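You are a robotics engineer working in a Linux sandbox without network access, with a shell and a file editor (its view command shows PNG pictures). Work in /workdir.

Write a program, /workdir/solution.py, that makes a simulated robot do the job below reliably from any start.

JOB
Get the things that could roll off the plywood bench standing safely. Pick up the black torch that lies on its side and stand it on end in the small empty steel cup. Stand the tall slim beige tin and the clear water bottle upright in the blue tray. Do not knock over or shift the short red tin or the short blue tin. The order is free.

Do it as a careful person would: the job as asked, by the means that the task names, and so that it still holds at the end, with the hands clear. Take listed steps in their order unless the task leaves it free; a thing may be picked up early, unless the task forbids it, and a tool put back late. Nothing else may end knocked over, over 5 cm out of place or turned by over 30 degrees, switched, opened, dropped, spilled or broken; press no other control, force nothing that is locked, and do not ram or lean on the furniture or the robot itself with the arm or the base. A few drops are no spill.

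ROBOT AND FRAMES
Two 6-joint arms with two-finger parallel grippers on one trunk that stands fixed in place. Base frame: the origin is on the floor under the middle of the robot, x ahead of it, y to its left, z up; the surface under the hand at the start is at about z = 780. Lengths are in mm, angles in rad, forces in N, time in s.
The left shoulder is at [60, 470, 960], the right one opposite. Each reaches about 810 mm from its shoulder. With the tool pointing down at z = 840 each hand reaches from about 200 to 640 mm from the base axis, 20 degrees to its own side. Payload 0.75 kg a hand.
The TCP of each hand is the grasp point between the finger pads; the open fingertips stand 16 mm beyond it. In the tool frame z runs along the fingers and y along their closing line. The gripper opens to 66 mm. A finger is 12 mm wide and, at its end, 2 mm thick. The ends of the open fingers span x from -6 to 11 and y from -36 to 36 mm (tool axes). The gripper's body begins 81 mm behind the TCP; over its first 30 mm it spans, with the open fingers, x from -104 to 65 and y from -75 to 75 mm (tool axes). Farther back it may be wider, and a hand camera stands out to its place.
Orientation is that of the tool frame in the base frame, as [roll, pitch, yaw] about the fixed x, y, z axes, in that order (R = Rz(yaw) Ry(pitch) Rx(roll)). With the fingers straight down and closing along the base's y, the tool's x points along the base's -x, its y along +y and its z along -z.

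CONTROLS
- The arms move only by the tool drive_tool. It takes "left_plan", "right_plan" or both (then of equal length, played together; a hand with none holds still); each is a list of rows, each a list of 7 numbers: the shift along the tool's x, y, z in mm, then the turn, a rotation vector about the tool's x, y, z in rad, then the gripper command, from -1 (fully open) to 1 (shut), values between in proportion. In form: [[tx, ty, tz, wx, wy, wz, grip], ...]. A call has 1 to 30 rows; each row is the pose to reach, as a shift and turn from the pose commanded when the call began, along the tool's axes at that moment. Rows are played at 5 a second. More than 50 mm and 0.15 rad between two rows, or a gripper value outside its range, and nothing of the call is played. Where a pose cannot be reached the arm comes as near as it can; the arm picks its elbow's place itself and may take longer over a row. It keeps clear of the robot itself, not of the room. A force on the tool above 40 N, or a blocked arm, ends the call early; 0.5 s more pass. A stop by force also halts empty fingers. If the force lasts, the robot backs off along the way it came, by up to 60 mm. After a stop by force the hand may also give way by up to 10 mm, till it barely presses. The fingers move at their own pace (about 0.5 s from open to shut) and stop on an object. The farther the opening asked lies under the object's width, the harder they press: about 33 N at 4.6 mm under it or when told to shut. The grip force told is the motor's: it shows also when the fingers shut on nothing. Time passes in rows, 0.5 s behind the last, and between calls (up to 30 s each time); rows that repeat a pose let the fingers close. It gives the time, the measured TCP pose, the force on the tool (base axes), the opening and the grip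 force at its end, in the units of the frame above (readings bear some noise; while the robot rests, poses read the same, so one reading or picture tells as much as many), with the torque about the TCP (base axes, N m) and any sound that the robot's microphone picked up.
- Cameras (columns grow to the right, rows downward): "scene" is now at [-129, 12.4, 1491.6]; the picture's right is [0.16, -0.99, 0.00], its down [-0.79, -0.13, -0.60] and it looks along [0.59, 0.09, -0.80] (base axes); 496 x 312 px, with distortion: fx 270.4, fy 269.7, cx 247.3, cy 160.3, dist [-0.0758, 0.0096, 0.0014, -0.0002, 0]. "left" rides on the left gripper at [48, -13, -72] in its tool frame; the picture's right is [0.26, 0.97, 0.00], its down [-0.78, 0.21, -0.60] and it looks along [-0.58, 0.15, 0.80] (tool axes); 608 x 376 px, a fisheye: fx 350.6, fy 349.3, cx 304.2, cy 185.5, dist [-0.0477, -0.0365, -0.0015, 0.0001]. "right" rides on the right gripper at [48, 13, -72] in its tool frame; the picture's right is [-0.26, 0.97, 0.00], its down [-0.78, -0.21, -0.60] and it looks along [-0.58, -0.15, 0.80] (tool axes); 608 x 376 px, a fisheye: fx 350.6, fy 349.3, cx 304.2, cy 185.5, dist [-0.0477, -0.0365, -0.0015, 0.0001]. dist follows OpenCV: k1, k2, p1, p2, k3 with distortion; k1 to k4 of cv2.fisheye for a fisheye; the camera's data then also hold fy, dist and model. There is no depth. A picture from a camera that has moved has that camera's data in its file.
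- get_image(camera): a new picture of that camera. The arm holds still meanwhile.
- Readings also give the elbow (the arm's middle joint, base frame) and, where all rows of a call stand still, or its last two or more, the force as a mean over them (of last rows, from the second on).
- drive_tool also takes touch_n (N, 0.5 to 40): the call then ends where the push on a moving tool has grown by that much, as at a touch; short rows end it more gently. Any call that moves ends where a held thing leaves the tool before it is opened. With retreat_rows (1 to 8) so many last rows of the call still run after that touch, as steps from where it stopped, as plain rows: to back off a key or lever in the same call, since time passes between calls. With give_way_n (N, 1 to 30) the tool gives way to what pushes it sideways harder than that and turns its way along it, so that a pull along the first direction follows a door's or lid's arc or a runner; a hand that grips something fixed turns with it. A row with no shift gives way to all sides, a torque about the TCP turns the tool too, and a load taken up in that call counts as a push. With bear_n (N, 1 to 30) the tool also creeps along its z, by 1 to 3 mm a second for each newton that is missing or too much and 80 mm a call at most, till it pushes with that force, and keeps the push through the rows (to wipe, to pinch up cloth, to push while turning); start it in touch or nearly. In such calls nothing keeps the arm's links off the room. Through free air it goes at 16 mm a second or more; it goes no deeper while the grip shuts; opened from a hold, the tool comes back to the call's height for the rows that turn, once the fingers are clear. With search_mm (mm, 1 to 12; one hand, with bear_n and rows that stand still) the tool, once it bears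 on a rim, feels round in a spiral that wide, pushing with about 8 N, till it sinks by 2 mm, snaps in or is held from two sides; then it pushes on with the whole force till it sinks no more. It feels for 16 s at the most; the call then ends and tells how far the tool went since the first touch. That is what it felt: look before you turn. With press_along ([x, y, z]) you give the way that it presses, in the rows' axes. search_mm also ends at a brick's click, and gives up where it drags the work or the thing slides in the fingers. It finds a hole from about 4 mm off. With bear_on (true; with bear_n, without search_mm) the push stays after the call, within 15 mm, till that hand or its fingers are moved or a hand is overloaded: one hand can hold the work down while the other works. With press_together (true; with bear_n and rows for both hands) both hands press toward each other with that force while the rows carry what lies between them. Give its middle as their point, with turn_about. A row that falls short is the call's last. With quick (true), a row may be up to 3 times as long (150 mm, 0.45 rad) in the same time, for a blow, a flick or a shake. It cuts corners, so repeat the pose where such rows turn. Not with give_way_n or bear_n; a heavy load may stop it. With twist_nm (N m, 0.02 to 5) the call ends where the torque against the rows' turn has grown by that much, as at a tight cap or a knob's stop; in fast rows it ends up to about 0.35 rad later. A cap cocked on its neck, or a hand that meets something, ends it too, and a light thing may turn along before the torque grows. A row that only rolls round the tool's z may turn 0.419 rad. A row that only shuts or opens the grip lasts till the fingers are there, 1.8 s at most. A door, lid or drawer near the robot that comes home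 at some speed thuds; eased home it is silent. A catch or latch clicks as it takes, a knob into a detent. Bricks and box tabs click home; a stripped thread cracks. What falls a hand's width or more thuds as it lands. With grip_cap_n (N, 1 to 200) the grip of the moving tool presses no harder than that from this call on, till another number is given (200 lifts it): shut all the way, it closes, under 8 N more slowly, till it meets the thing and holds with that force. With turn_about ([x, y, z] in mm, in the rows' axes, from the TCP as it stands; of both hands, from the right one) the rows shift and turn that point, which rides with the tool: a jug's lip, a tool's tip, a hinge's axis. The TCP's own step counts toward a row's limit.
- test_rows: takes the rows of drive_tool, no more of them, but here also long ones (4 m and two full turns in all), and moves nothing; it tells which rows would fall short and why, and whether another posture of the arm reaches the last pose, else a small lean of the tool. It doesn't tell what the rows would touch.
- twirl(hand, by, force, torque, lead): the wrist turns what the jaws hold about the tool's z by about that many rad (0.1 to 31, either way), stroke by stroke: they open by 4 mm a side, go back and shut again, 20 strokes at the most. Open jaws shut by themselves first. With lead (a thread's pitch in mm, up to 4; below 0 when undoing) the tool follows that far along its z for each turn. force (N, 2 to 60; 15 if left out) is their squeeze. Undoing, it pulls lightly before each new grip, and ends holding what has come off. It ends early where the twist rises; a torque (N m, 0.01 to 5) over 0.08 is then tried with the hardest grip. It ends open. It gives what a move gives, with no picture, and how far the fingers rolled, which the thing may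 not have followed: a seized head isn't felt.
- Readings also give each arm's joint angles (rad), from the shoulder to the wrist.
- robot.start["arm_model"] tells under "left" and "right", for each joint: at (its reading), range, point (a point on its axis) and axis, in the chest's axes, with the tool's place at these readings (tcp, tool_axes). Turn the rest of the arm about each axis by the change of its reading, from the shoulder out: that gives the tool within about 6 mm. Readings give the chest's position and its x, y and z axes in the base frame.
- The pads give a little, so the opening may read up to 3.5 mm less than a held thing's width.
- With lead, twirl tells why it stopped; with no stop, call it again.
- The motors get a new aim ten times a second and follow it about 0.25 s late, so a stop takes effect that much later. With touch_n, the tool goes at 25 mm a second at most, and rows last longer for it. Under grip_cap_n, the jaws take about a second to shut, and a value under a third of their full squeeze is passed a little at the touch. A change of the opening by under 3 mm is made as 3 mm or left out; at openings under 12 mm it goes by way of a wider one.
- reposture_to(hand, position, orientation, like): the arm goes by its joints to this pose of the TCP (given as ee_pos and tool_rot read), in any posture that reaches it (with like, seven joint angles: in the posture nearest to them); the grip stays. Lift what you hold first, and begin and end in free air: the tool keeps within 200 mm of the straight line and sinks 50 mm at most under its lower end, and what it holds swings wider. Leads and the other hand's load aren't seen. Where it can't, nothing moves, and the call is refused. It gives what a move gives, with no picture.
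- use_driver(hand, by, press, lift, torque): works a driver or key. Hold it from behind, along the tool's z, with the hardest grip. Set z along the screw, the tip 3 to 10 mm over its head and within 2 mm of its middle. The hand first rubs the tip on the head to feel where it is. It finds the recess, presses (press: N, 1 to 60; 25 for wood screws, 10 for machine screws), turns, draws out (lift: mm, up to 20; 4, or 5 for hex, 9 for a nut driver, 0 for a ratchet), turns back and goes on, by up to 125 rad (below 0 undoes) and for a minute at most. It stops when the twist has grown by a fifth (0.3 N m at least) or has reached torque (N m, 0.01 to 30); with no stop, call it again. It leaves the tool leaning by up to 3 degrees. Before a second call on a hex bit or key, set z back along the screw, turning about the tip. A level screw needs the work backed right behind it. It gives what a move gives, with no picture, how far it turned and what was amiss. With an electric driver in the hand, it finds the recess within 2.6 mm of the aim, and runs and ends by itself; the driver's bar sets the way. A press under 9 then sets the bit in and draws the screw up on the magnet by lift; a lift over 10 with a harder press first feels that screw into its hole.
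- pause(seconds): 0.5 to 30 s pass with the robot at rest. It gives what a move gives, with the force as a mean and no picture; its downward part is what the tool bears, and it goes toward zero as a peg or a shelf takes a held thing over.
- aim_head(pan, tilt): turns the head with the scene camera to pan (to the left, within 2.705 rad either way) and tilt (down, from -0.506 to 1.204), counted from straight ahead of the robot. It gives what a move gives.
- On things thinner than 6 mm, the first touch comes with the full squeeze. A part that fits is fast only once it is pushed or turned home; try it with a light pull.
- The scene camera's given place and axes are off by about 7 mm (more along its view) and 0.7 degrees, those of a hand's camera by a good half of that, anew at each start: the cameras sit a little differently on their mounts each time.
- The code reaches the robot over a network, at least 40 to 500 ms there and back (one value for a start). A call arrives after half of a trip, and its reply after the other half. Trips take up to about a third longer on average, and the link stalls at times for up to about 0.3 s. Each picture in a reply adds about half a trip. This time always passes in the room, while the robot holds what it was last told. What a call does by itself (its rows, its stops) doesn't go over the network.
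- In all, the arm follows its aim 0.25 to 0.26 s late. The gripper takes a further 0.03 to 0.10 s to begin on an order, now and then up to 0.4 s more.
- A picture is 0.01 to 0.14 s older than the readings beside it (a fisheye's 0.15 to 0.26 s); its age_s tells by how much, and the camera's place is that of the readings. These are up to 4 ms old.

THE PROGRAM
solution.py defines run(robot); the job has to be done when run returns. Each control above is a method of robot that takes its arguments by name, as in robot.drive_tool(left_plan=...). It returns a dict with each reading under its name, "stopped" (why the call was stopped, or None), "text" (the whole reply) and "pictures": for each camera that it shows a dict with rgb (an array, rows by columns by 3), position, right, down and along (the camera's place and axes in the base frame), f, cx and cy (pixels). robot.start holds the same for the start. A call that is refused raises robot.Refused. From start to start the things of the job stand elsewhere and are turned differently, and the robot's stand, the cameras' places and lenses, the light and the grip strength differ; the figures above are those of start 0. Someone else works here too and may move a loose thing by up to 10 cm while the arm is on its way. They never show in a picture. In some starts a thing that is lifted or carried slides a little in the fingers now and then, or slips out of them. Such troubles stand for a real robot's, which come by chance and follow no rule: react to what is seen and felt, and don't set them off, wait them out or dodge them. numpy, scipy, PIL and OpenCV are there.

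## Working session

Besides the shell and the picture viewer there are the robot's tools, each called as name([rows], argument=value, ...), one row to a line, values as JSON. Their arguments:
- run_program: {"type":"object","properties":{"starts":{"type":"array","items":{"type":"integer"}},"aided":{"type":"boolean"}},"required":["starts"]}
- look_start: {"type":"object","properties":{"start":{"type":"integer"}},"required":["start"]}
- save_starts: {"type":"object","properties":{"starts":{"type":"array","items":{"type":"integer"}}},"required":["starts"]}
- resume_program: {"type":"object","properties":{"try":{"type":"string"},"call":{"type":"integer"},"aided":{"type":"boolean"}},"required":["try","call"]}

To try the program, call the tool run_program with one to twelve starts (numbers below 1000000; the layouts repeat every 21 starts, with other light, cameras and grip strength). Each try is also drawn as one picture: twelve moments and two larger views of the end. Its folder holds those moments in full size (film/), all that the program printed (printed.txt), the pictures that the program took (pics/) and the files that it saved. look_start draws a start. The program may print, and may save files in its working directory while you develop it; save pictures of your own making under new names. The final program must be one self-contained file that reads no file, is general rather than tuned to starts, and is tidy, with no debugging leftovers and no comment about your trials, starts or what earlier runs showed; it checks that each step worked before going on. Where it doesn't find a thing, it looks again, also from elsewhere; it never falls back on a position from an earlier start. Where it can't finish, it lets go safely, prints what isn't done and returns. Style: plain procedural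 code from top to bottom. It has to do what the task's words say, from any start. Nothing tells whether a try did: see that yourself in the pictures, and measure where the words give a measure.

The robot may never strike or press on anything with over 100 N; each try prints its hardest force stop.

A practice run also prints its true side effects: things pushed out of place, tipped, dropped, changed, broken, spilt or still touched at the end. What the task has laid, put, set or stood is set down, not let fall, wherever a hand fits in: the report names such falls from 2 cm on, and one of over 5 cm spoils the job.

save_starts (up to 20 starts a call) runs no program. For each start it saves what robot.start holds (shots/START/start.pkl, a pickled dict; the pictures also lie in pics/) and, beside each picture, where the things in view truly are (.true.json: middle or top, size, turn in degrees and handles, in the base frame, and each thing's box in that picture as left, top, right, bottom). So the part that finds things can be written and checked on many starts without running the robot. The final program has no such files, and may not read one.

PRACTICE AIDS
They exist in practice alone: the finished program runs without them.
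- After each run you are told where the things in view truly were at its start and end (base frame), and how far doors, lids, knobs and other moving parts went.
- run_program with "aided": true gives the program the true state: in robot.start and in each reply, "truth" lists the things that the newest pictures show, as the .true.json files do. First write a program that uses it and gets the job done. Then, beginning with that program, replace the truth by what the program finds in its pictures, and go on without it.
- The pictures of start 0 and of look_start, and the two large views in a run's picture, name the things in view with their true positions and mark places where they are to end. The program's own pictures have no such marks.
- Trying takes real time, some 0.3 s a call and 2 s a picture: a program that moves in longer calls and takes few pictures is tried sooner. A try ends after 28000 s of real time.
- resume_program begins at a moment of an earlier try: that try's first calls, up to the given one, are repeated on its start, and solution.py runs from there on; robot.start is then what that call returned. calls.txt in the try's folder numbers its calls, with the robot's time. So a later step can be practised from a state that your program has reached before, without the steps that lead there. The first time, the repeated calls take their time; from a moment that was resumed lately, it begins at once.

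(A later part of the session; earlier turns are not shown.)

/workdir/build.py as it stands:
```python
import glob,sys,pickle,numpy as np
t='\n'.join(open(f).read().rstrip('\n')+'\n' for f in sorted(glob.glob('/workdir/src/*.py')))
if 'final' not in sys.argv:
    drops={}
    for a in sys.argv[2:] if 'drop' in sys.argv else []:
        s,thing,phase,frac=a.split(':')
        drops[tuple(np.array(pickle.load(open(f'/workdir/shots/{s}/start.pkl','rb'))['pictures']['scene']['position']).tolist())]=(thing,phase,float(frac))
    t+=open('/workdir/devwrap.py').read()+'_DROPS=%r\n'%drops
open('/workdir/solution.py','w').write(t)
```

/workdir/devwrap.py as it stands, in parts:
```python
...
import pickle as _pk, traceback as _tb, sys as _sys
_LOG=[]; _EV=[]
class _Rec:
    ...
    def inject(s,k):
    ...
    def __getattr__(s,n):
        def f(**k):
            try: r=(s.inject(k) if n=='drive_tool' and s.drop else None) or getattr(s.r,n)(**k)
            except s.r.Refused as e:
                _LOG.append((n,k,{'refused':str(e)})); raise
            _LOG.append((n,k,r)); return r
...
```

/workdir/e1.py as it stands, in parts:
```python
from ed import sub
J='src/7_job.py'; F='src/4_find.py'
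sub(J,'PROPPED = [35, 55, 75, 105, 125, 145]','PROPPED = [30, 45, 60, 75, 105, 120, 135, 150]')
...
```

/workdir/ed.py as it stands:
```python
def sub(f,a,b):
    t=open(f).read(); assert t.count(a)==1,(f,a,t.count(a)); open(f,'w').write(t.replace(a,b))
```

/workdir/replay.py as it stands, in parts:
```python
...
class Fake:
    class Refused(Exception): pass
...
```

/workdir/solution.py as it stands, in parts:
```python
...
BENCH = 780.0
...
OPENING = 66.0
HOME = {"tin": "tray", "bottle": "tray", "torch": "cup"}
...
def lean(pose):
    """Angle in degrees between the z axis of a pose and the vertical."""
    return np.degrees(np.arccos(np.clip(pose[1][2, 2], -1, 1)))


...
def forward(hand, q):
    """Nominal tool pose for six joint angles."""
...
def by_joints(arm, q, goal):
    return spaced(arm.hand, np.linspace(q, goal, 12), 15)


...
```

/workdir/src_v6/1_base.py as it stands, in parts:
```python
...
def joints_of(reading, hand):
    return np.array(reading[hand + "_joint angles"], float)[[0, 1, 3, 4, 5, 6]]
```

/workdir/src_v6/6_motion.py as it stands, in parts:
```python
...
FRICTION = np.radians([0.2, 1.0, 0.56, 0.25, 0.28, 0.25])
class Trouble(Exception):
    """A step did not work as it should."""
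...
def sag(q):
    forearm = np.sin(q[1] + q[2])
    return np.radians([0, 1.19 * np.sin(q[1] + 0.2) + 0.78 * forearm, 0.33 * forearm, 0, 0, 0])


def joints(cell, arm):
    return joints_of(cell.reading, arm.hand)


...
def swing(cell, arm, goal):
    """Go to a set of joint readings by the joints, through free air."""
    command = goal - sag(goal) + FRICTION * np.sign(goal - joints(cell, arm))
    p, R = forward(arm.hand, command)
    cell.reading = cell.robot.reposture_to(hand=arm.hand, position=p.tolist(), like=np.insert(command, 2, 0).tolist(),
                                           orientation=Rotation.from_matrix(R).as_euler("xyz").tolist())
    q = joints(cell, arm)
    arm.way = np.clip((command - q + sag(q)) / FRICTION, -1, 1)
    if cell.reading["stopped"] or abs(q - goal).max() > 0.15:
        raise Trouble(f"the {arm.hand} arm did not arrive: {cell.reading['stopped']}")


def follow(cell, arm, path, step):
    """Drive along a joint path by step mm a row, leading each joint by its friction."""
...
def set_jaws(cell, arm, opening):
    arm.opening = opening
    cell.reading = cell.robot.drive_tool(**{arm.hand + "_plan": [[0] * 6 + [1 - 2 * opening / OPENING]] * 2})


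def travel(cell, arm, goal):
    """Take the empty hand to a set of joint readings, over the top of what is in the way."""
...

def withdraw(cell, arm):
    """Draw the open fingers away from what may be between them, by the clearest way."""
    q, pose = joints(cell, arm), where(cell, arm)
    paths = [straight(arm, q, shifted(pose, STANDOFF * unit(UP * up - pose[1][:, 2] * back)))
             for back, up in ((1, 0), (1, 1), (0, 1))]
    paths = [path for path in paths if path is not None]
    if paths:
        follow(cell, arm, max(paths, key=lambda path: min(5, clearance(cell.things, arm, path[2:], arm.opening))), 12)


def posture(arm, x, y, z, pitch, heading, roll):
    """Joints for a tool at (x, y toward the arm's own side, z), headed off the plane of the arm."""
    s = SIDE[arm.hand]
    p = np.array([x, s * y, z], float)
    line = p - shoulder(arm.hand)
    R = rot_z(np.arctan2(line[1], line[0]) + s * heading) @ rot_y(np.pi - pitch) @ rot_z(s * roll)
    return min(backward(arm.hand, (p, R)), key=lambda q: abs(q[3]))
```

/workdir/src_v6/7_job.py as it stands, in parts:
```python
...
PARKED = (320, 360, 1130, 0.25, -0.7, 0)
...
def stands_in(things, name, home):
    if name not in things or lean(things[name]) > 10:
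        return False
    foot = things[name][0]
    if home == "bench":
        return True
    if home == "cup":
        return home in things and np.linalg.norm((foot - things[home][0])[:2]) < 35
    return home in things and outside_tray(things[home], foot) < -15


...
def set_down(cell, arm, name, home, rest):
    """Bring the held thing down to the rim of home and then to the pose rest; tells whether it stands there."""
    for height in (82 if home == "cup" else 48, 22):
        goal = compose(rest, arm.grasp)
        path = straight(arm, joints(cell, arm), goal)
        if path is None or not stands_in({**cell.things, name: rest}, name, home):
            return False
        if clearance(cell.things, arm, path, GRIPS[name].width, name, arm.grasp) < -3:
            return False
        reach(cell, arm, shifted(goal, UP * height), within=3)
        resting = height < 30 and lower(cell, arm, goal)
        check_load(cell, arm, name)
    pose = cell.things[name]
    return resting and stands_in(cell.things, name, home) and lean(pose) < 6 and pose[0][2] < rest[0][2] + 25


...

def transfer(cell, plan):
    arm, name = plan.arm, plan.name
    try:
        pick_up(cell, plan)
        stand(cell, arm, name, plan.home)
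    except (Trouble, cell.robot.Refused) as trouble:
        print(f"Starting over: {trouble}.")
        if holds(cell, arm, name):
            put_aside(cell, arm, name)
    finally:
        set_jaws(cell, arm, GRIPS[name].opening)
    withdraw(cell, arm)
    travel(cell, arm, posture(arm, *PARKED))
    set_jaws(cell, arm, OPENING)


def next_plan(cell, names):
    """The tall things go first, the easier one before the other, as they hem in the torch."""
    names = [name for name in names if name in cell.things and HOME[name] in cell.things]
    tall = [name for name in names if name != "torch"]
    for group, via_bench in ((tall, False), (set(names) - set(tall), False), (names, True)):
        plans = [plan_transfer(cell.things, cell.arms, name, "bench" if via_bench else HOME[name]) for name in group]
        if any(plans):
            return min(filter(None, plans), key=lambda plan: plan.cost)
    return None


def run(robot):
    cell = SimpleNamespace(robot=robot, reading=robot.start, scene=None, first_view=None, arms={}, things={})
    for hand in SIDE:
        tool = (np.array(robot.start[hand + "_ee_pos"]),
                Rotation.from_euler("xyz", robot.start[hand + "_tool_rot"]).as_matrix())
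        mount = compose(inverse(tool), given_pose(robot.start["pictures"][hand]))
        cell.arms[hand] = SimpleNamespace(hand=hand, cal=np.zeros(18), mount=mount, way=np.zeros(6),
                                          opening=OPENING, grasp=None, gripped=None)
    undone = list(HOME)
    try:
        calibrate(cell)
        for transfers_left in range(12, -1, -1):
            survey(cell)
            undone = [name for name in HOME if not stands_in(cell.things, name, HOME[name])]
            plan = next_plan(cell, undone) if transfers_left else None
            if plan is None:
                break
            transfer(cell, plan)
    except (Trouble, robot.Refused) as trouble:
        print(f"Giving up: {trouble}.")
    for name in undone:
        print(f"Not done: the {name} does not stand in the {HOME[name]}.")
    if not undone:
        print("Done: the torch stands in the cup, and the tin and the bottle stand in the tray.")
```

```bash
cd /workdir && cat > e3.py <<'EOF'
from ed import sub
M='src/6_motion.py'; J='src/7_job.py'
sub(M,'''    """Go to a set of joint readings by the joints, through free air."""
    command = goal - sag(goal) + FRICTION * np.sign(goal - joints(cell, arm))
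    p, R = forward(arm.hand, command)
    cell.reading = cell.robot.reposture_to(hand=arm.hand, position=p.tolist(), like=np.insert(command, 2, 0).tolist(),
                                           orientation=Rotation.from_matrix(R).as_euler("xyz").tolist())
    q = joints(cell, arm)
''','''    """Go to a set of joint readings by the joints, through free air; in shorter legs if the robot refuses."""
    start = joints(cell, arm)
    command = goal - sag(goal) + FRICTION * np.sign(goal - start)
    p, R = forward(arm.hand, command)
    try:
        cell.reading = cell.robot.reposture_to(
            hand=arm.hand, position=p.tolist(), orientation=Rotation.from_matrix(R).as_euler("xyz").tolist(),
            like=np.insert(command, 2, 0).tolist())
    except cell.robot.Refused:
        if abs(goal - start).max() < 0.4:
            follow(cell, arm, by_joints(arm, start, goal), 20)
        else:
            swing(cell, arm, (start + goal) / 2)
            swing(cell, arm, goal)
    q = joints(cell, arm)
''')
sub(J,'''    withdraw(cell, arm)
    travel(cell, arm, posture(arm, *PARKED))
    set_jaws(cell, arm, OPENING)
''','''    park(cell, arm)
''')
sub(J,'''def transfer(cell, plan):
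''','''def park(cell, arm):
    """Take the open hand out of the way, drawing it farther back if it does not get there."""
    for _ in range(3):
        try:
            withdraw(cell, arm)
            travel(cell, arm, posture(arm, *PARKED))
            set_jaws(cell, arm, OPENING)
            return
        except (Trouble, cell.robot.Refused) as trouble:
            print(f"Drawing back: {trouble}.")
    raise Trouble(f"the {arm.hand} arm could not be parked")


def transfer(cell, plan):
''')
sub(J,'''    if name not in things or lean(things[name]) > 10:
        return False
    foot = things[name][0]
''','''    if name not in things or lean(things[name]) > 10 or things[name][0][2] > BENCH + 28:
        return False
    foot = things[name][0]
''')
sub(J,'''    pose = cell.things[name]
    return resting and stands_in(cell.things, name, home) and lean(pose) < 6 and pose[0][2] < rest[0][2] + 25
''','''    return resting and stands_in(cell.things, name, home) and lean(cell.things[name]) < 6
''')
sub(J,'''def next_plan(cell, names):
    """The tall things go first, the easier one before the other, as they hem in the torch."""
    names = [name for name in names if name in cell.things and HOME[name] in cell.things]
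''','''def not_done(things):
    return [name for name in HOME if not stands_in(things, name, HOME[name])]


def next_plan(cell):
    """The tall things go first, the easier one before the other, as they hem in the torch."""
    names = [name for name in not_done(cell.things) if name in cell.things and HOME[name] in cell.things]
''')
sub(J,'''    undone = list(HOME)
    try:
''','''    try:
''')
sub(J,'''            undone = [name for name in HOME if not stands_in(cell.things, name, HOME[name])]
            plan = next_plan(cell, undone) if transfers_left else None
''','''            plan = next_plan(cell) if transfers_left else None
''')
sub(J,'''    for name in undone:
''','''    undone = not_done(cell.things)
    for name in undone:
''')
EOF
python3 e3.py && python3 build.py && python3 -c "import ast;ast.parse(open('/workdir/solution.py').read())" && tail -60 src/7_job.py
```

```text
            travel(cell, arm, posture(arm, *PARKED))
            set_jaws(cell, arm, OPENING)
            return
        except (Trouble, cell.robot.Refused) as trouble:
            print(f"Drawing back: {trouble}.")
    raise Trouble(f"the {arm.hand} arm could not be parked")


def transfer(cell, plan):
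    arm, name = plan.arm, plan.name
    try:
        pick_up(cell, plan)
        stand(cell, arm, name, plan.home)
    except (Trouble, cell.robot.Refused) as trouble:
        print(f"Starting over: {trouble}.")
        if holds(cell, arm, name):
            put_aside(cell, arm, name)
    finally:
        set_jaws(cell, arm, GRIPS[name].opening)
    park(cell, arm)


def not_done(things):
    return [name for name in HOME if not stands_in(things, name, HOME[name])]


def next_plan(cell):
    """The tall things go first, the easier one before the other, as they hem in the torch."""
    names = [name for name in not_done(cell.things) if name in cell.things and HOME[name] in cell.things]
    tall = [name for name in names if name != "torch"]
    for group, via_bench in ((tall, False), (set(names) - set(tall), False), (names, True)):
        plans = [plan_transfer(cell.things, cell.arms, name, "bench" if via_bench else HOME[name]) for name in group]
        if any(plans):
            return min(filter(None, plans), key=lambda plan: plan.cost)
    return None


def run(robot):
    cell = SimpleNamespace(robot=robot, reading=robot.start, scene=None, first_view=None, arms={}, things={})
    for hand in SIDE:
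        tool = (np.array(robot.start[hand + "_ee_pos"]),
                Rotation.from_euler("xyz", robot.start[hand + "_tool_rot"]).as_matrix())
        mount = compose(inverse(tool), given_pose(robot.start["pictures"][hand]))
        cell.arms[hand] = SimpleNamespace(hand=hand, cal=np.zeros(18), mount=mount, way=np.zeros(6),
                                          opening=OPENING, grasp=None, gripped=None)
    try:
        calibrate(cell)
        for transfers_left in range(12, -1, -1):
            survey(cell)
            plan = next_plan(cell) if transfers_left else None
            if plan is None:
                break
            transfer(cell, plan)
    except (Trouble, robot.Refused) as trouble:
        print(f"Giving up: {trouble}.")
    undone = not_done(cell.things)
    for name in undone:
        print(f"Not done: the {name} does not stand in the {HOME[name]}.")
    if not undone:
        print("Done: the torch stands in the cup, and the tin and the bottle stand in the tray.")
```

run_program(starts=[100,107], aided=true)

```text
start 100: the program ran to its end; ended at 240 s after 209 calls; force stops 0; side effects: none; picture: runs/015_start100/film.png
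truly, at the start (base frame, mm): torch middle [264.0, 146.0, 802.0], turned 84.0 degrees; counting cup middle [389.0, 113.0, 815.0], turned -4.0 degrees; flux tin middle [315.0, 1.0, 865.0], turned -165.0 degrees; blue tray middle [640.0, -70.0, 797.0], turned -90.0 degrees; water bottle middle [435.0, -261.0, 881.0], turned -96.0 degrees; paste tin middle [710.0, -70.0, 818.0], turned -180.0 degrees; lid middle [435.0, -261.0, 980.0], turned -96.0 degrees; tips tin middle [480.0, 250.0, 805.0], turned -180.0 degrees; greasy nozzle middle [544.0, 149.0, 800.0], turned -164.0 degrees; greasy nozzle middle [547.0, 202.0, 800.0], turned -66.0 degrees; greasy nozzle middle [543.0, 251.0, 800.0], turned -58.0 degrees; greasy nozzle middle [588.0, 151.0, 800.0], turned -2.0 degrees; greasy nozzle middle [588.0, 197.0, 800.0], turned 119.0 degrees; greasy nozzle middle [587.0, 249.0, 800.0], turned 70.0 degrees; ultrasonic cleaner power switch middle [659.0, 135.0, 830.0], turned to 0.0 degrees (shut 0.0, open 90.0)
truly, at the end (base frame, mm): torch middle [391.0, 114.0, 866.0], turned 87.0 degrees; counting cup middle [389.0, 113.0, 815.0], turned -4.0 degrees; flux tin middle [560.0, -115.0, 868.0], turned -170.0 degrees; blue tray middle [640.0, -70.0, 797.0], turned -90.0 degrees; water bottle middle [564.0, -30.0, 884.0], turned -47.0 degrees; paste tin middle [710.0, -70.0, 818.0], turned -180.0 degrees; tips tin middle [480.0, 250.0, 805.0], turned -180.0 degrees; greasy nozzle middle [543.0, 251.0, 800.0], turned -58.0 degrees; magnetised punch middle [570.0, 422.0, 802.0], turned -83.0 degrees; magnetised punch middle [564.0, 479.0, 802.0], turned -25.0 degrees; lid middle [564.0, -30.0, 983.0], turned -47.0 degrees; greasy nozzle middle [547.0, 202.0, 800.0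], turned -66.0 degrees; greasy nozzle middle [587.0, 249.0, 800.0], turned 70.0 degrees
truly, parts that move: ultrasonic cleaner power switch turns from 0 (shut) to 90 (open) degrees: 0 at the start, 0 to 0 on the way, 0 at the end; ultrasonic cleaner lid turns from 0 (shut) to 105 (open) degrees: -0 at the start, -0 to -0 on the way, -0 at the end
Done: the torch stands in the cup, and the tin and the bottle stand in the tray.

start 107: the program ran to its end; ended at 276 s after 255 calls; force stops 0; side effects: none; picture: runs/015_start107/film.png
truly, at the start (base frame, mm): torch middle [330.0, 12.0, 802.0], turned -154.0 degrees; counting cup middle [480.0, 50.0, 815.0], turned -180.0 degrees; flux tin middle [475.0, -58.0, 865.0], turned -148.0 degrees; blue tray middle [640.0, -120.0, 797.0], turned -90.0 degrees; water bottle middle [334.0, -312.0, 881.0], turned -158.0 degrees; paste tin middle [710.0, -120.0, 818.0], turned -180.0 degrees; lid middle [334.0, -312.0, 980.0], turned -158.0 degrees; tips tin middle [480.0, 200.0, 805.0], turned -180.0 degrees; red tray middle [610.0, -300.0, 797.0], turned -90.0 degrees; greasy nozzle middle [544.0, 99.0, 800.0], turned -164.0 degrees; greasy nozzle middle [547.0, 152.0, 800.0], turned -66.0 degrees; greasy nozzle middle [543.0, 201.0, 800.0], turned -58.0 degrees; greasy nozzle middle [588.0, 101.0, 800.0], turned -2.0 degrees; greasy nozzle middle [588.0, 147.0, 800.0], turned 119.0 degrees; greasy nozzle middle [587.0, 199.0, 800.0], turned 70.0 degrees; ultrasonic cleaner power switch middle [659.0, 85.0, 830.0], turned to 0.0 degrees (shut 0.0, open 90.0)
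truly, at the end (base frame, mm): torch middle [480.0, 48.0, 866.0], turned 13.0 degrees; counting cup middle [480.0, 50.0, 815.0], turned 180.0 degrees; flux tin middle [558.0, -77.0, 868.0], turned -150.0 degrees; blue tray middle [640.0, -120.0, 797.0], turned -90.0 degrees; water bottle middle [617.0, -153.0, 884.0], turned -109.0 degrees; paste tin middle [710.0, -120.0, 818.0], turned 180.0 degrees; lid middle [617.0, -153.0, 983.0], turned -109.0 degrees; tips tin middle [480.0, 200.0, 805.0], turned -180.0 degrees; magnetised punch middle [570.0, 372.0, 802.0], turned -83.0 degrees; magnetised punch middle [564.0, 429.0, 802.0], turned -25.0 degrees; greasy nozzle middle [543.0, 201.0, 800.0], turned -58.0 degrees; magnetised punch middle [615.0, 372.0, 802.0], turned 171.0 degrees
truly, parts that move: ultrasonic cleaner power switch turns from 0 (shut) to 90 (open) degrees: 0 at the start, 0 to 0 on the way, 0 at the end; ultrasonic cleaner lid turns from 0 (shut) to 105 (open) degrees: -0 at the start, -0 to -0 on the way, -0 at the end
Checking the load: the right arm was stopped: stopped in row 6 (right hand): the held thing left the tool; the commanded pose is now the measured one.
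Starting over: the tin has slipped out of the fingers.
Done: the torch stands in the cup, and the tin and the bottle stand in the tray.
```

```bash
cd /workdir && cat > t25.py <<'EOF'
from dev import *
for d in sorted(glob.glob('runs/*/log.pkl')):
    if int(d.split('/')[1][:3])<int(sys.argv[1]): continue
    log=pickle.load(open(d,'rb'))
    for i,(n,k,r) in enumerate(log):
        if 'refused' in r:
            h=k.get('hand'); print(d,i,n,r['refused'],'\n  from',joints_of(last,h),last[h+'_ee_pos'],last[h+'_tool_rot'],'\n  to',np.array(k['like']),np.array(k['position']),np.array(k['orientation']))
            for n2,k2,r2 in log[i+1:i+4]: print('    next',n2,'refused' in r2, r2.get('stopped'), joints_of(r2,h) if 'left_ee_pos' in r2 else '')
        elif 'left_ee_pos' in r: last=r
EOF
OMP_NUM_THREADS=1 python3 t25.py 6
```

```text
(no output)
```

View /workdir/runs/015_start107/film.png

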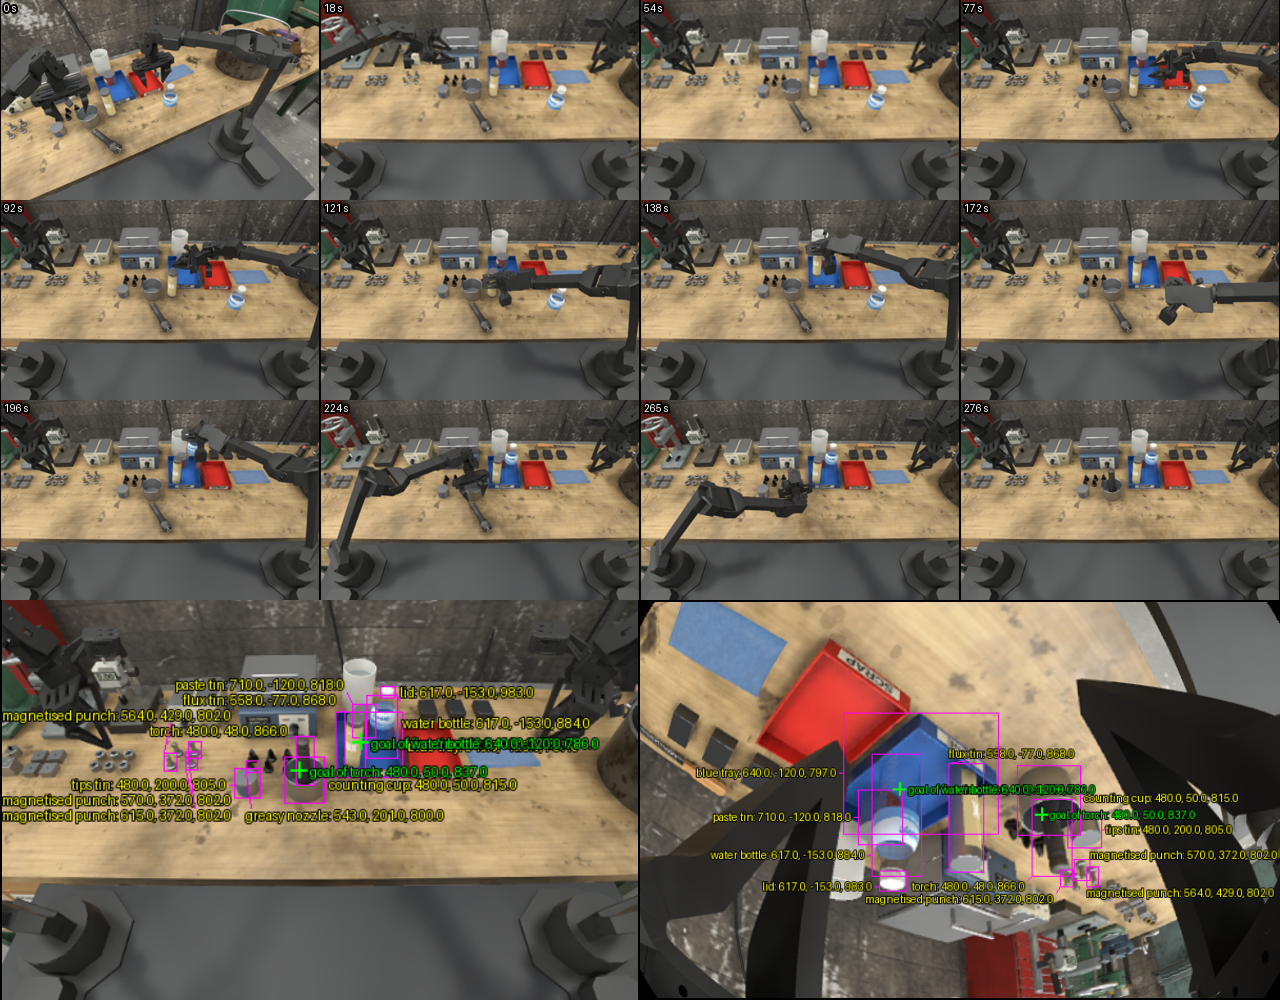

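```bash
cd /workdir && python3 - <<'EOF'
from ed import sub
sub('devwrap.py',"            try: r=(s.inject(k)","            try:\n                if n=='reposture_to' and _RNG.random()<_REFUSE: raise s.r.Refused('injected')\n                r=(s.inject(k)")
sub('devwrap.py',"_LOG=[]; _EV=[]","_LOG=[]; _EV=[]; _RNG=np.random.default_rng(1)")
sub('build.py',"+'_DROPS=%r\\n'%drops","+'_DROPS=%r\\n_REFUSE=%r\\n'%(drops,0.5*('refuse' in sys.argv))")
EOF
python3 build.py refuse && tail -32 solution.py
```

```text
import pickle as _pk, traceback as _tb, sys as _sys
_LOG=[]; _EV=[]; _RNG=np.random.default_rng(1)
class _Rec:
    def __init__(s,r):
        s.r=r; s.start=r.start; s.Refused=r.Refused; _LOG.append(('start',{},r.start)); s.drop=None
        for k,v in _DROPS.items():
            if max(abs(a-b) for a,b in zip(k,r.start['pictures']['scene']['position']))<0.6: s.drop=v
    def inject(s,k):
        f=_sys._getframe(3); by=f.f_code.co_name
        if by=='reach': f=f.f_back; phase='lift'
        else: phase='across'
        if f.f_code.co_name!='carry' or (f.f_locals['name'],phase)!=s.drop[:2]: return None
        (key,rows),=k.items(); m=max(1,round(len(rows)*s.drop[2])); print('INJECTED DROP',s.drop,len(_LOG)); s.drop=None
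        s.r.drive_tool(**{key:rows[:m]})
        r=dict(s.r.drive_tool(**{key:[[0]*6+[-0.8]]*4+[[0]*6+[1]]*4})); r['stopped']='the held thing left the tool'
        return r
    def __getattr__(s,n):
        def f(**k):
            try:
                if n=='reposture_to' and _RNG.random()<_REFUSE: raise s.r.Refused('injected')
                r=(s.inject(k) if n=='drive_tool' and s.drop else None) or getattr(s.r,n)(**k)
            except s.r.Refused as e:
                _LOG.append((n,k,{'refused':str(e)})); raise
            _LOG.append((n,k,r)); return r
        return f
_run=run
def run(robot):
    try: _run(_Rec(robot))
    except Exception: _tb.print_exc()
    finally: _pk.dump(_LOG,open('log.pkl','wb'))
_DROPS={}
_REFUSE=0.5
```

run_program(starts=[32,33,34], aided=true)

```text
start 32: the program ran to its end; ended at 257 s after 218 calls; force stops 0; side effects: none; picture: runs/016_start32/film.png
truly, at the start (base frame, mm): torch middle [312.0, 2.0, 802.0], turned -159.0 degrees; counting cup middle [480.0, 100.0, 815.0], turned -180.0 degrees; flux tin middle [339.0, -96.0, 865.0], turned -41.0 degrees; blue tray middle [640.0, -70.0, 797.0], turned -90.0 degrees; water bottle middle [417.0, -117.0, 881.0], turned -94.0 degrees; paste tin middle [710.0, -70.0, 818.0], turned -180.0 degrees; lid middle [417.0, -117.0, 980.0], turned -94.0 degrees; tips tin middle [480.0, 250.0, 805.0], turned -180.0 degrees; greasy nozzle middle [547.0, 202.0, 800.0], turned -66.0 degrees; greasy nozzle middle [588.0, 151.0, 800.0], turned -2.0 degrees; greasy nozzle middle [543.0, 251.0, 800.0], turned -58.0 degrees; greasy nozzle middle [588.0, 197.0, 800.0], turned 119.0 degrees
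truly, at the end (base frame, mm): torch middle [482.0, 94.0, 866.0], turned 45.0 degrees; counting cup middle [480.0, 100.0, 815.0], turned 180.0 degrees; flux tin middle [556.0, -25.0, 868.0], turned -1.0 degrees; blue tray middle [640.0, -70.0, 797.0], turned -90.0 degrees; water bottle middle [567.0, -105.0, 884.0], turned -137.0 degrees; paste tin middle [710.0, -70.0, 818.0], turned -180.0 degrees; tips tin middle [480.0, 250.0, 805.0], turned -180.0 degrees; lid middle [567.0, -105.0, 983.0], turned -137.0 degrees; greasy nozzle middle [543.0, 251.0, 800.0], turned -58.0 degrees; magnetised punch middle [570.0, 422.0, 802.0], turned -83.0 degrees; magnetised punch middle [564.0, 479.0, 802.0], turned -25.0 degrees; greasy nozzle middle [547.0, 202.0, 800.0], turned -66.0 degrees; greasy nozzle middle [587.0, 249.0, 800.0], turned 70.0 degrees; magnetised punch middle [615.0, 422.0, 802.0], turned 171.0 degrees
truly, parts that move: ultrasonic cleaner power switch turns from 0 (shut) to 90 (open) degrees: 0 at the start, 0 to 0 on the way, 0 at the end; ultrasonic cleaner lid turns from 0 (shut) to 105 (open) degrees: -0 at the start, -0 to -0 on the way, -0 at the end; height comparator lever turns from 0 (shut) to 70 (open) degrees: -0 at the start, -0 to -0 on the way, -0 at the end
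Done: the torch stands in the cup, and the tin and the bottle stand in the tray.

start 33: the program ran to its end; ended at 381 s after 246 calls; force stops 0; side effects: none; picture: runs/016_start33/film.png
truly, at the start (base frame, mm): torch middle [337.0, 130.0, 802.0], turned 54.0 degrees; counting cup middle [480.0, 100.0, 815.0], turned -180.0 degrees; flux tin middle [347.0, -108.0, 865.0], turned 0.0 degrees; blue tray middle [640.0, -70.0, 797.0], turned -90.0 degrees; water bottle middle [344.0, -223.0, 881.0], turned 57.0 degrees; paste tin middle [710.0, -70.0, 818.0], turned -180.0 degrees; lid middle [344.0, -223.0, 980.0], turned 57.0 degrees; tips tin middle [480.0, 250.0, 805.0], turned -180.0 degrees; greasy nozzle middle [544.0, 149.0, 800.0], turned -164.0 degrees; greasy nozzle middle [547.0, 202.0, 800.0], turned -66.0 degrees; greasy nozzle middle [543.0, 251.0, 800.0], turned -58.0 degrees; greasy nozzle middle [588.0, 151.0, 800.0], turned -2.0 degrees; red tray middle [610.0, -250.0, 797.0], turned -90.0 degrees; greasy nozzle middle [588.0, 197.0, 800.0], turned 119.0 degrees; greasy nozzle middle [587.0, 249.0, 800.0], turned 70.0 degrees; ultrasonic cleaner power switch middle [659.0, 135.0, 830.0], turned to 0.0 degrees (shut 0.0, open 90.0)
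truly, at the end (base frame, mm): torch middle [481.0, 95.0, 866.0], turned 31.0 degrees; counting cup middle [480.0, 100.0, 815.0], turned 180.0 degrees; flux tin middle [556.0, -117.0, 868.0], turned -1.0 degrees; blue tray middle [640.0, -70.0, 797.0], turned -90.0 degrees; water bottle middle [570.0, -36.0, 884.0], turned 91.0 degrees; paste tin middle [710.0, -70.0, 818.0], turned 180.0 degrees; tips tin middle [480.0, 250.0, 805.0], turned -180.0 degrees; greasy nozzle middle [543.0, 251.0, 800.0], turned -58.0 degrees; magnetised punch middle [570.0, 422.0, 802.0], turned -83.0 degrees; magnetised punch middle [564.0, 479.0, 802.0], turned -25.0 degrees; greasy nozzle middle [547.0, 202.0, 800.0], turned -66.0 degrees; lid middle [570.0, -36.0, 983.0], turned 91.0 degrees; greasy nozzle middle [587.0, 249.0, 800.0], turned 70.0 degrees; magnetised punch middle [615.0, 422.0, 802.0], turned 171.0 degrees
truly, parts that move: ultrasonic cleaner power switch turns from 0 (shut) to 90 (open) degrees: 0 at the start, 0 to 0 on the way, 0 at the end; ultrasonic cleaner lid turns from 0 (shut) to 105 (open) degrees: -0 at the start, -0 to -0 on the way, -0 at the end
Starting over: the torch is no longer where it was.
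Done: the torch stands in the cup, and the tin and the bottle stand in the tray.

start 34: the program ran to its end; ended at 252 s after 220 calls; force stops 0; side effects: none; picture: runs/016_start34/film.png
truly, at the start (base frame, mm): torch middle [331.0, 27.0, 802.0], turned -161.0 degrees; counting cup middle [480.0, 100.0, 815.0], turned 180.0 degrees; flux tin middle [466.0, -44.0, 865.0], turned -88.0 degrees; blue tray middle [640.0, -70.0, 797.0], turned -90.0 degrees; water bottle middle [358.0, -116.0, 881.0], turned -162.0 degrees; paste tin middle [710.0, -70.0, 818.0], turned 180.0 degrees; lid middle [358.0, -116.0, 980.0], turned -162.0 degrees; tips tin middle [480.0, 250.0, 805.0], turned 180.0 degrees; greasy nozzle middle [545.0, 149.0, 800.0], turned -164.0 degrees; greasy nozzle middle [547.0, 202.0, 800.0], turned -66.0 degrees; greasy nozzle middle [543.0, 251.0, 800.0], turned -58.0 degrees; greasy nozzle middle [588.0, 151.0, 800.0], turned -2.0 degrees; red tray middle [610.0, -250.0, 797.0], turned -90.0 degrees; greasy nozzle middle [588.0, 197.0, 800.0], turned 119.0 degrees; greasy nozzle middle [588.0, 249.0, 800.0], turned 70.0 degrees; ultrasonic cleaner power switch middle [659.0, 135.0, 830.0], turned to 0.0 degrees (shut 0.0, open 90.0)
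truly, at the end (base frame, mm): torch middle [482.0, 100.0, 866.0], turned 32.0 degrees; counting cup middle [480.0, 100.0, 815.0], turned 180.0 degrees; flux tin middle [558.0, -21.0, 868.0], turned -122.0 degrees; blue tray middle [640.0, -70.0, 797.0], turned -90.0 degrees; water bottle middle [593.0, -103.0, 884.0], turned 119.0 degrees; paste tin middle [710.0, -70.0, 818.0], turned 180.0 degrees; tips tin middle [480.0, 250.0, 805.0], turned 180.0 degrees; lid middle [593.0, -103.0, 983.0], turned 119.0 degrees; greasy nozzle middle [543.0, 251.0, 800.0], turned -58.0 degrees; magnetised punch middle [570.0, 422.0, 802.0], turned -83.0 degrees; magnetised punch middle [564.0, 478.0, 802.0], turned -25.0 degrees; greasy nozzle middle [547.0, 202.0, 800.0], turned -66.0 degrees; greasy nozzle middle [588.0, 249.0, 800.0], turned 70.0 degrees
truly, parts that move: ultrasonic cleaner power switch turns from 0 (shut) to 90 (open) degrees: 0 at the start, 0 to 0 on the way, 0 at the end; ultrasonic cleaner lid turns from 0 (shut) to 105 (open) degrees: -0 at the start, -0 to -0 on the way, -0 at the end
Done: the torch stands in the cup, and the tin and the bottle stand in the tray.
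```

```bash
cd /workdir && cat > t26.py <<'EOF'
from dev import *
for d in sorted(glob.glob('runs/016*/log.pkl')):
    log=pickle.load(open(d,'rb')); inj=real=fol=0; t=0; gaps=[]
    for i,(n,k,r) in enumerate(log):
        if 'refused' in r:
            inj+=r['refused']=='injected'; real+=r['refused']!='injected'; fol+=log[i+1][0]=='drive_tool'
            if r['refused']!='injected': print(n,k,r)
        elif 'clock' in r:
            if r['clock']-t>8: gaps.append((i,n,round(r['clock']-t,1)))
            t=r['clock']
    print(d,'injected',inj,'real',real,'by rows',fol,'long gaps',gaps)
EOF
OMP_NUM_THREADS=1 python3 t26.py
```

```text
runs/016_start32/log.pkl injected 23 real 0 by rows 9 long gaps [(85, 'pause', 8.5), (89, 'reposture_to', 17.8), (138, 'reposture_to', 8.5)]
runs/016_start33/log.pkl injected 34 real 0 by rows 10 long gaps [(85, 'pause', 9.5), (89, 'reposture_to', 15.1), (140, 'reposture_to', 8.9), (162, 'drive_tool', 10.0), (191, 'reposture_to', 12.3), (218, 'reposture_to', 8.7), (247, 'drive_tool', 10.1)]
runs/016_start34/log.pkl injected 22 real 0 by rows 10 long gaps [(85, 'pause', 8.6), (89, 'reposture_to', 16.2)]
```

View /workdir/runs/016_start33/film.png

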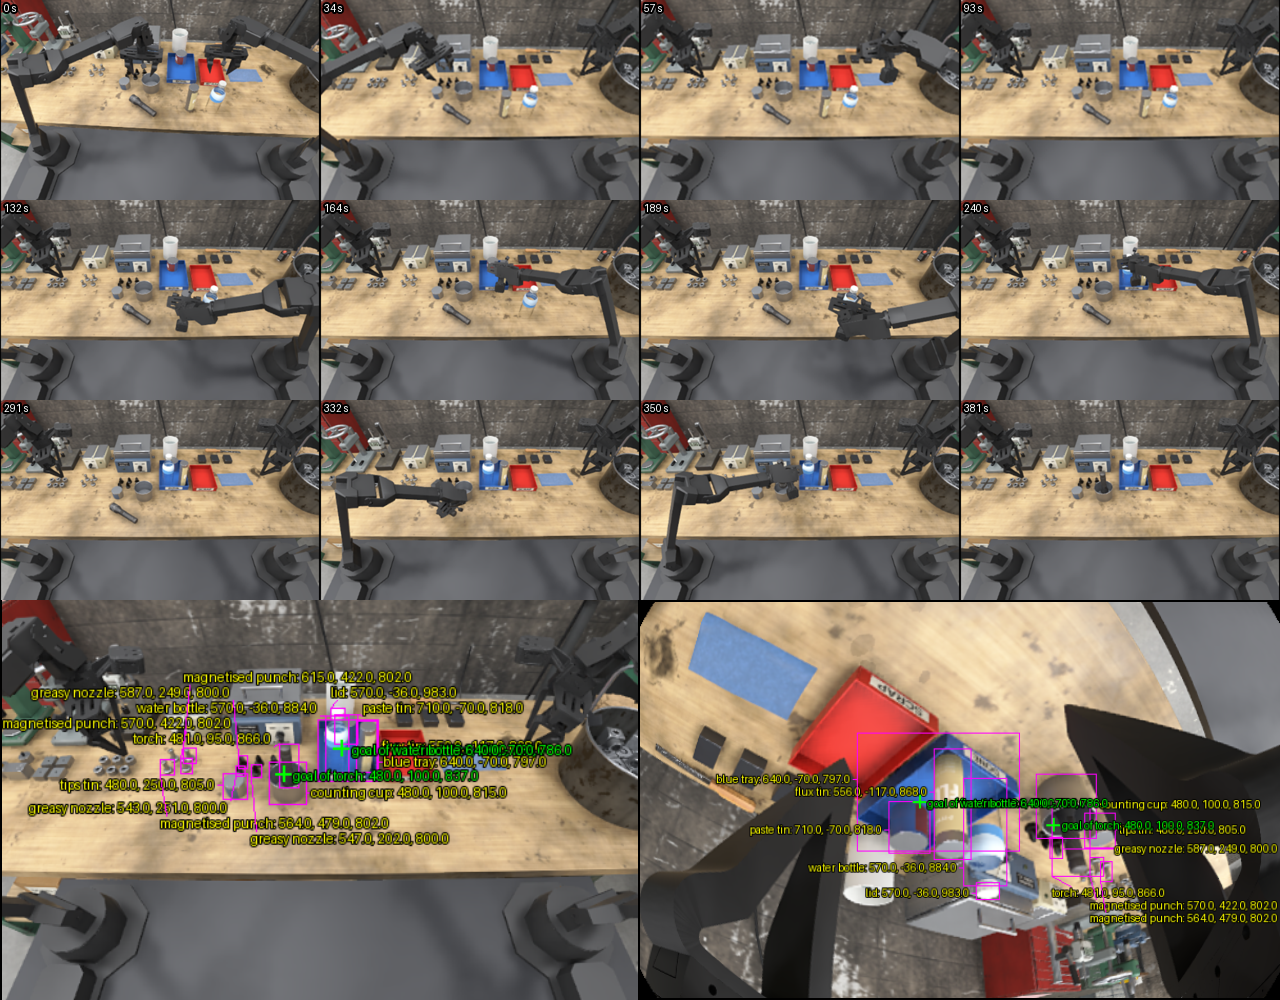

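```bash
cd /workdir && python3 build.py final && cp solution.py final_v2.py && rm -rf src_v7 && cp -r src src_v7 && awk 'length>120{print FNR": "length}' solution.py; grep -n -i "debug\|truth\|pickle\|open(\|inject" solution.py; wc -l solution.py; tail -5 solution.py; python3 -c "import ast;ast.parse(open('solution.py').read());print('parses')"
```

```text
1363 solution.py
    undone = not_done(cell.things)
    for name in undone:
        print(f"Not done: the {name} does not stand in the {HOME[name]}.")
    if not undone:
        print("Done: the torch stands in the cup, and the tin and the bottle stand in the tray.")
parses
```

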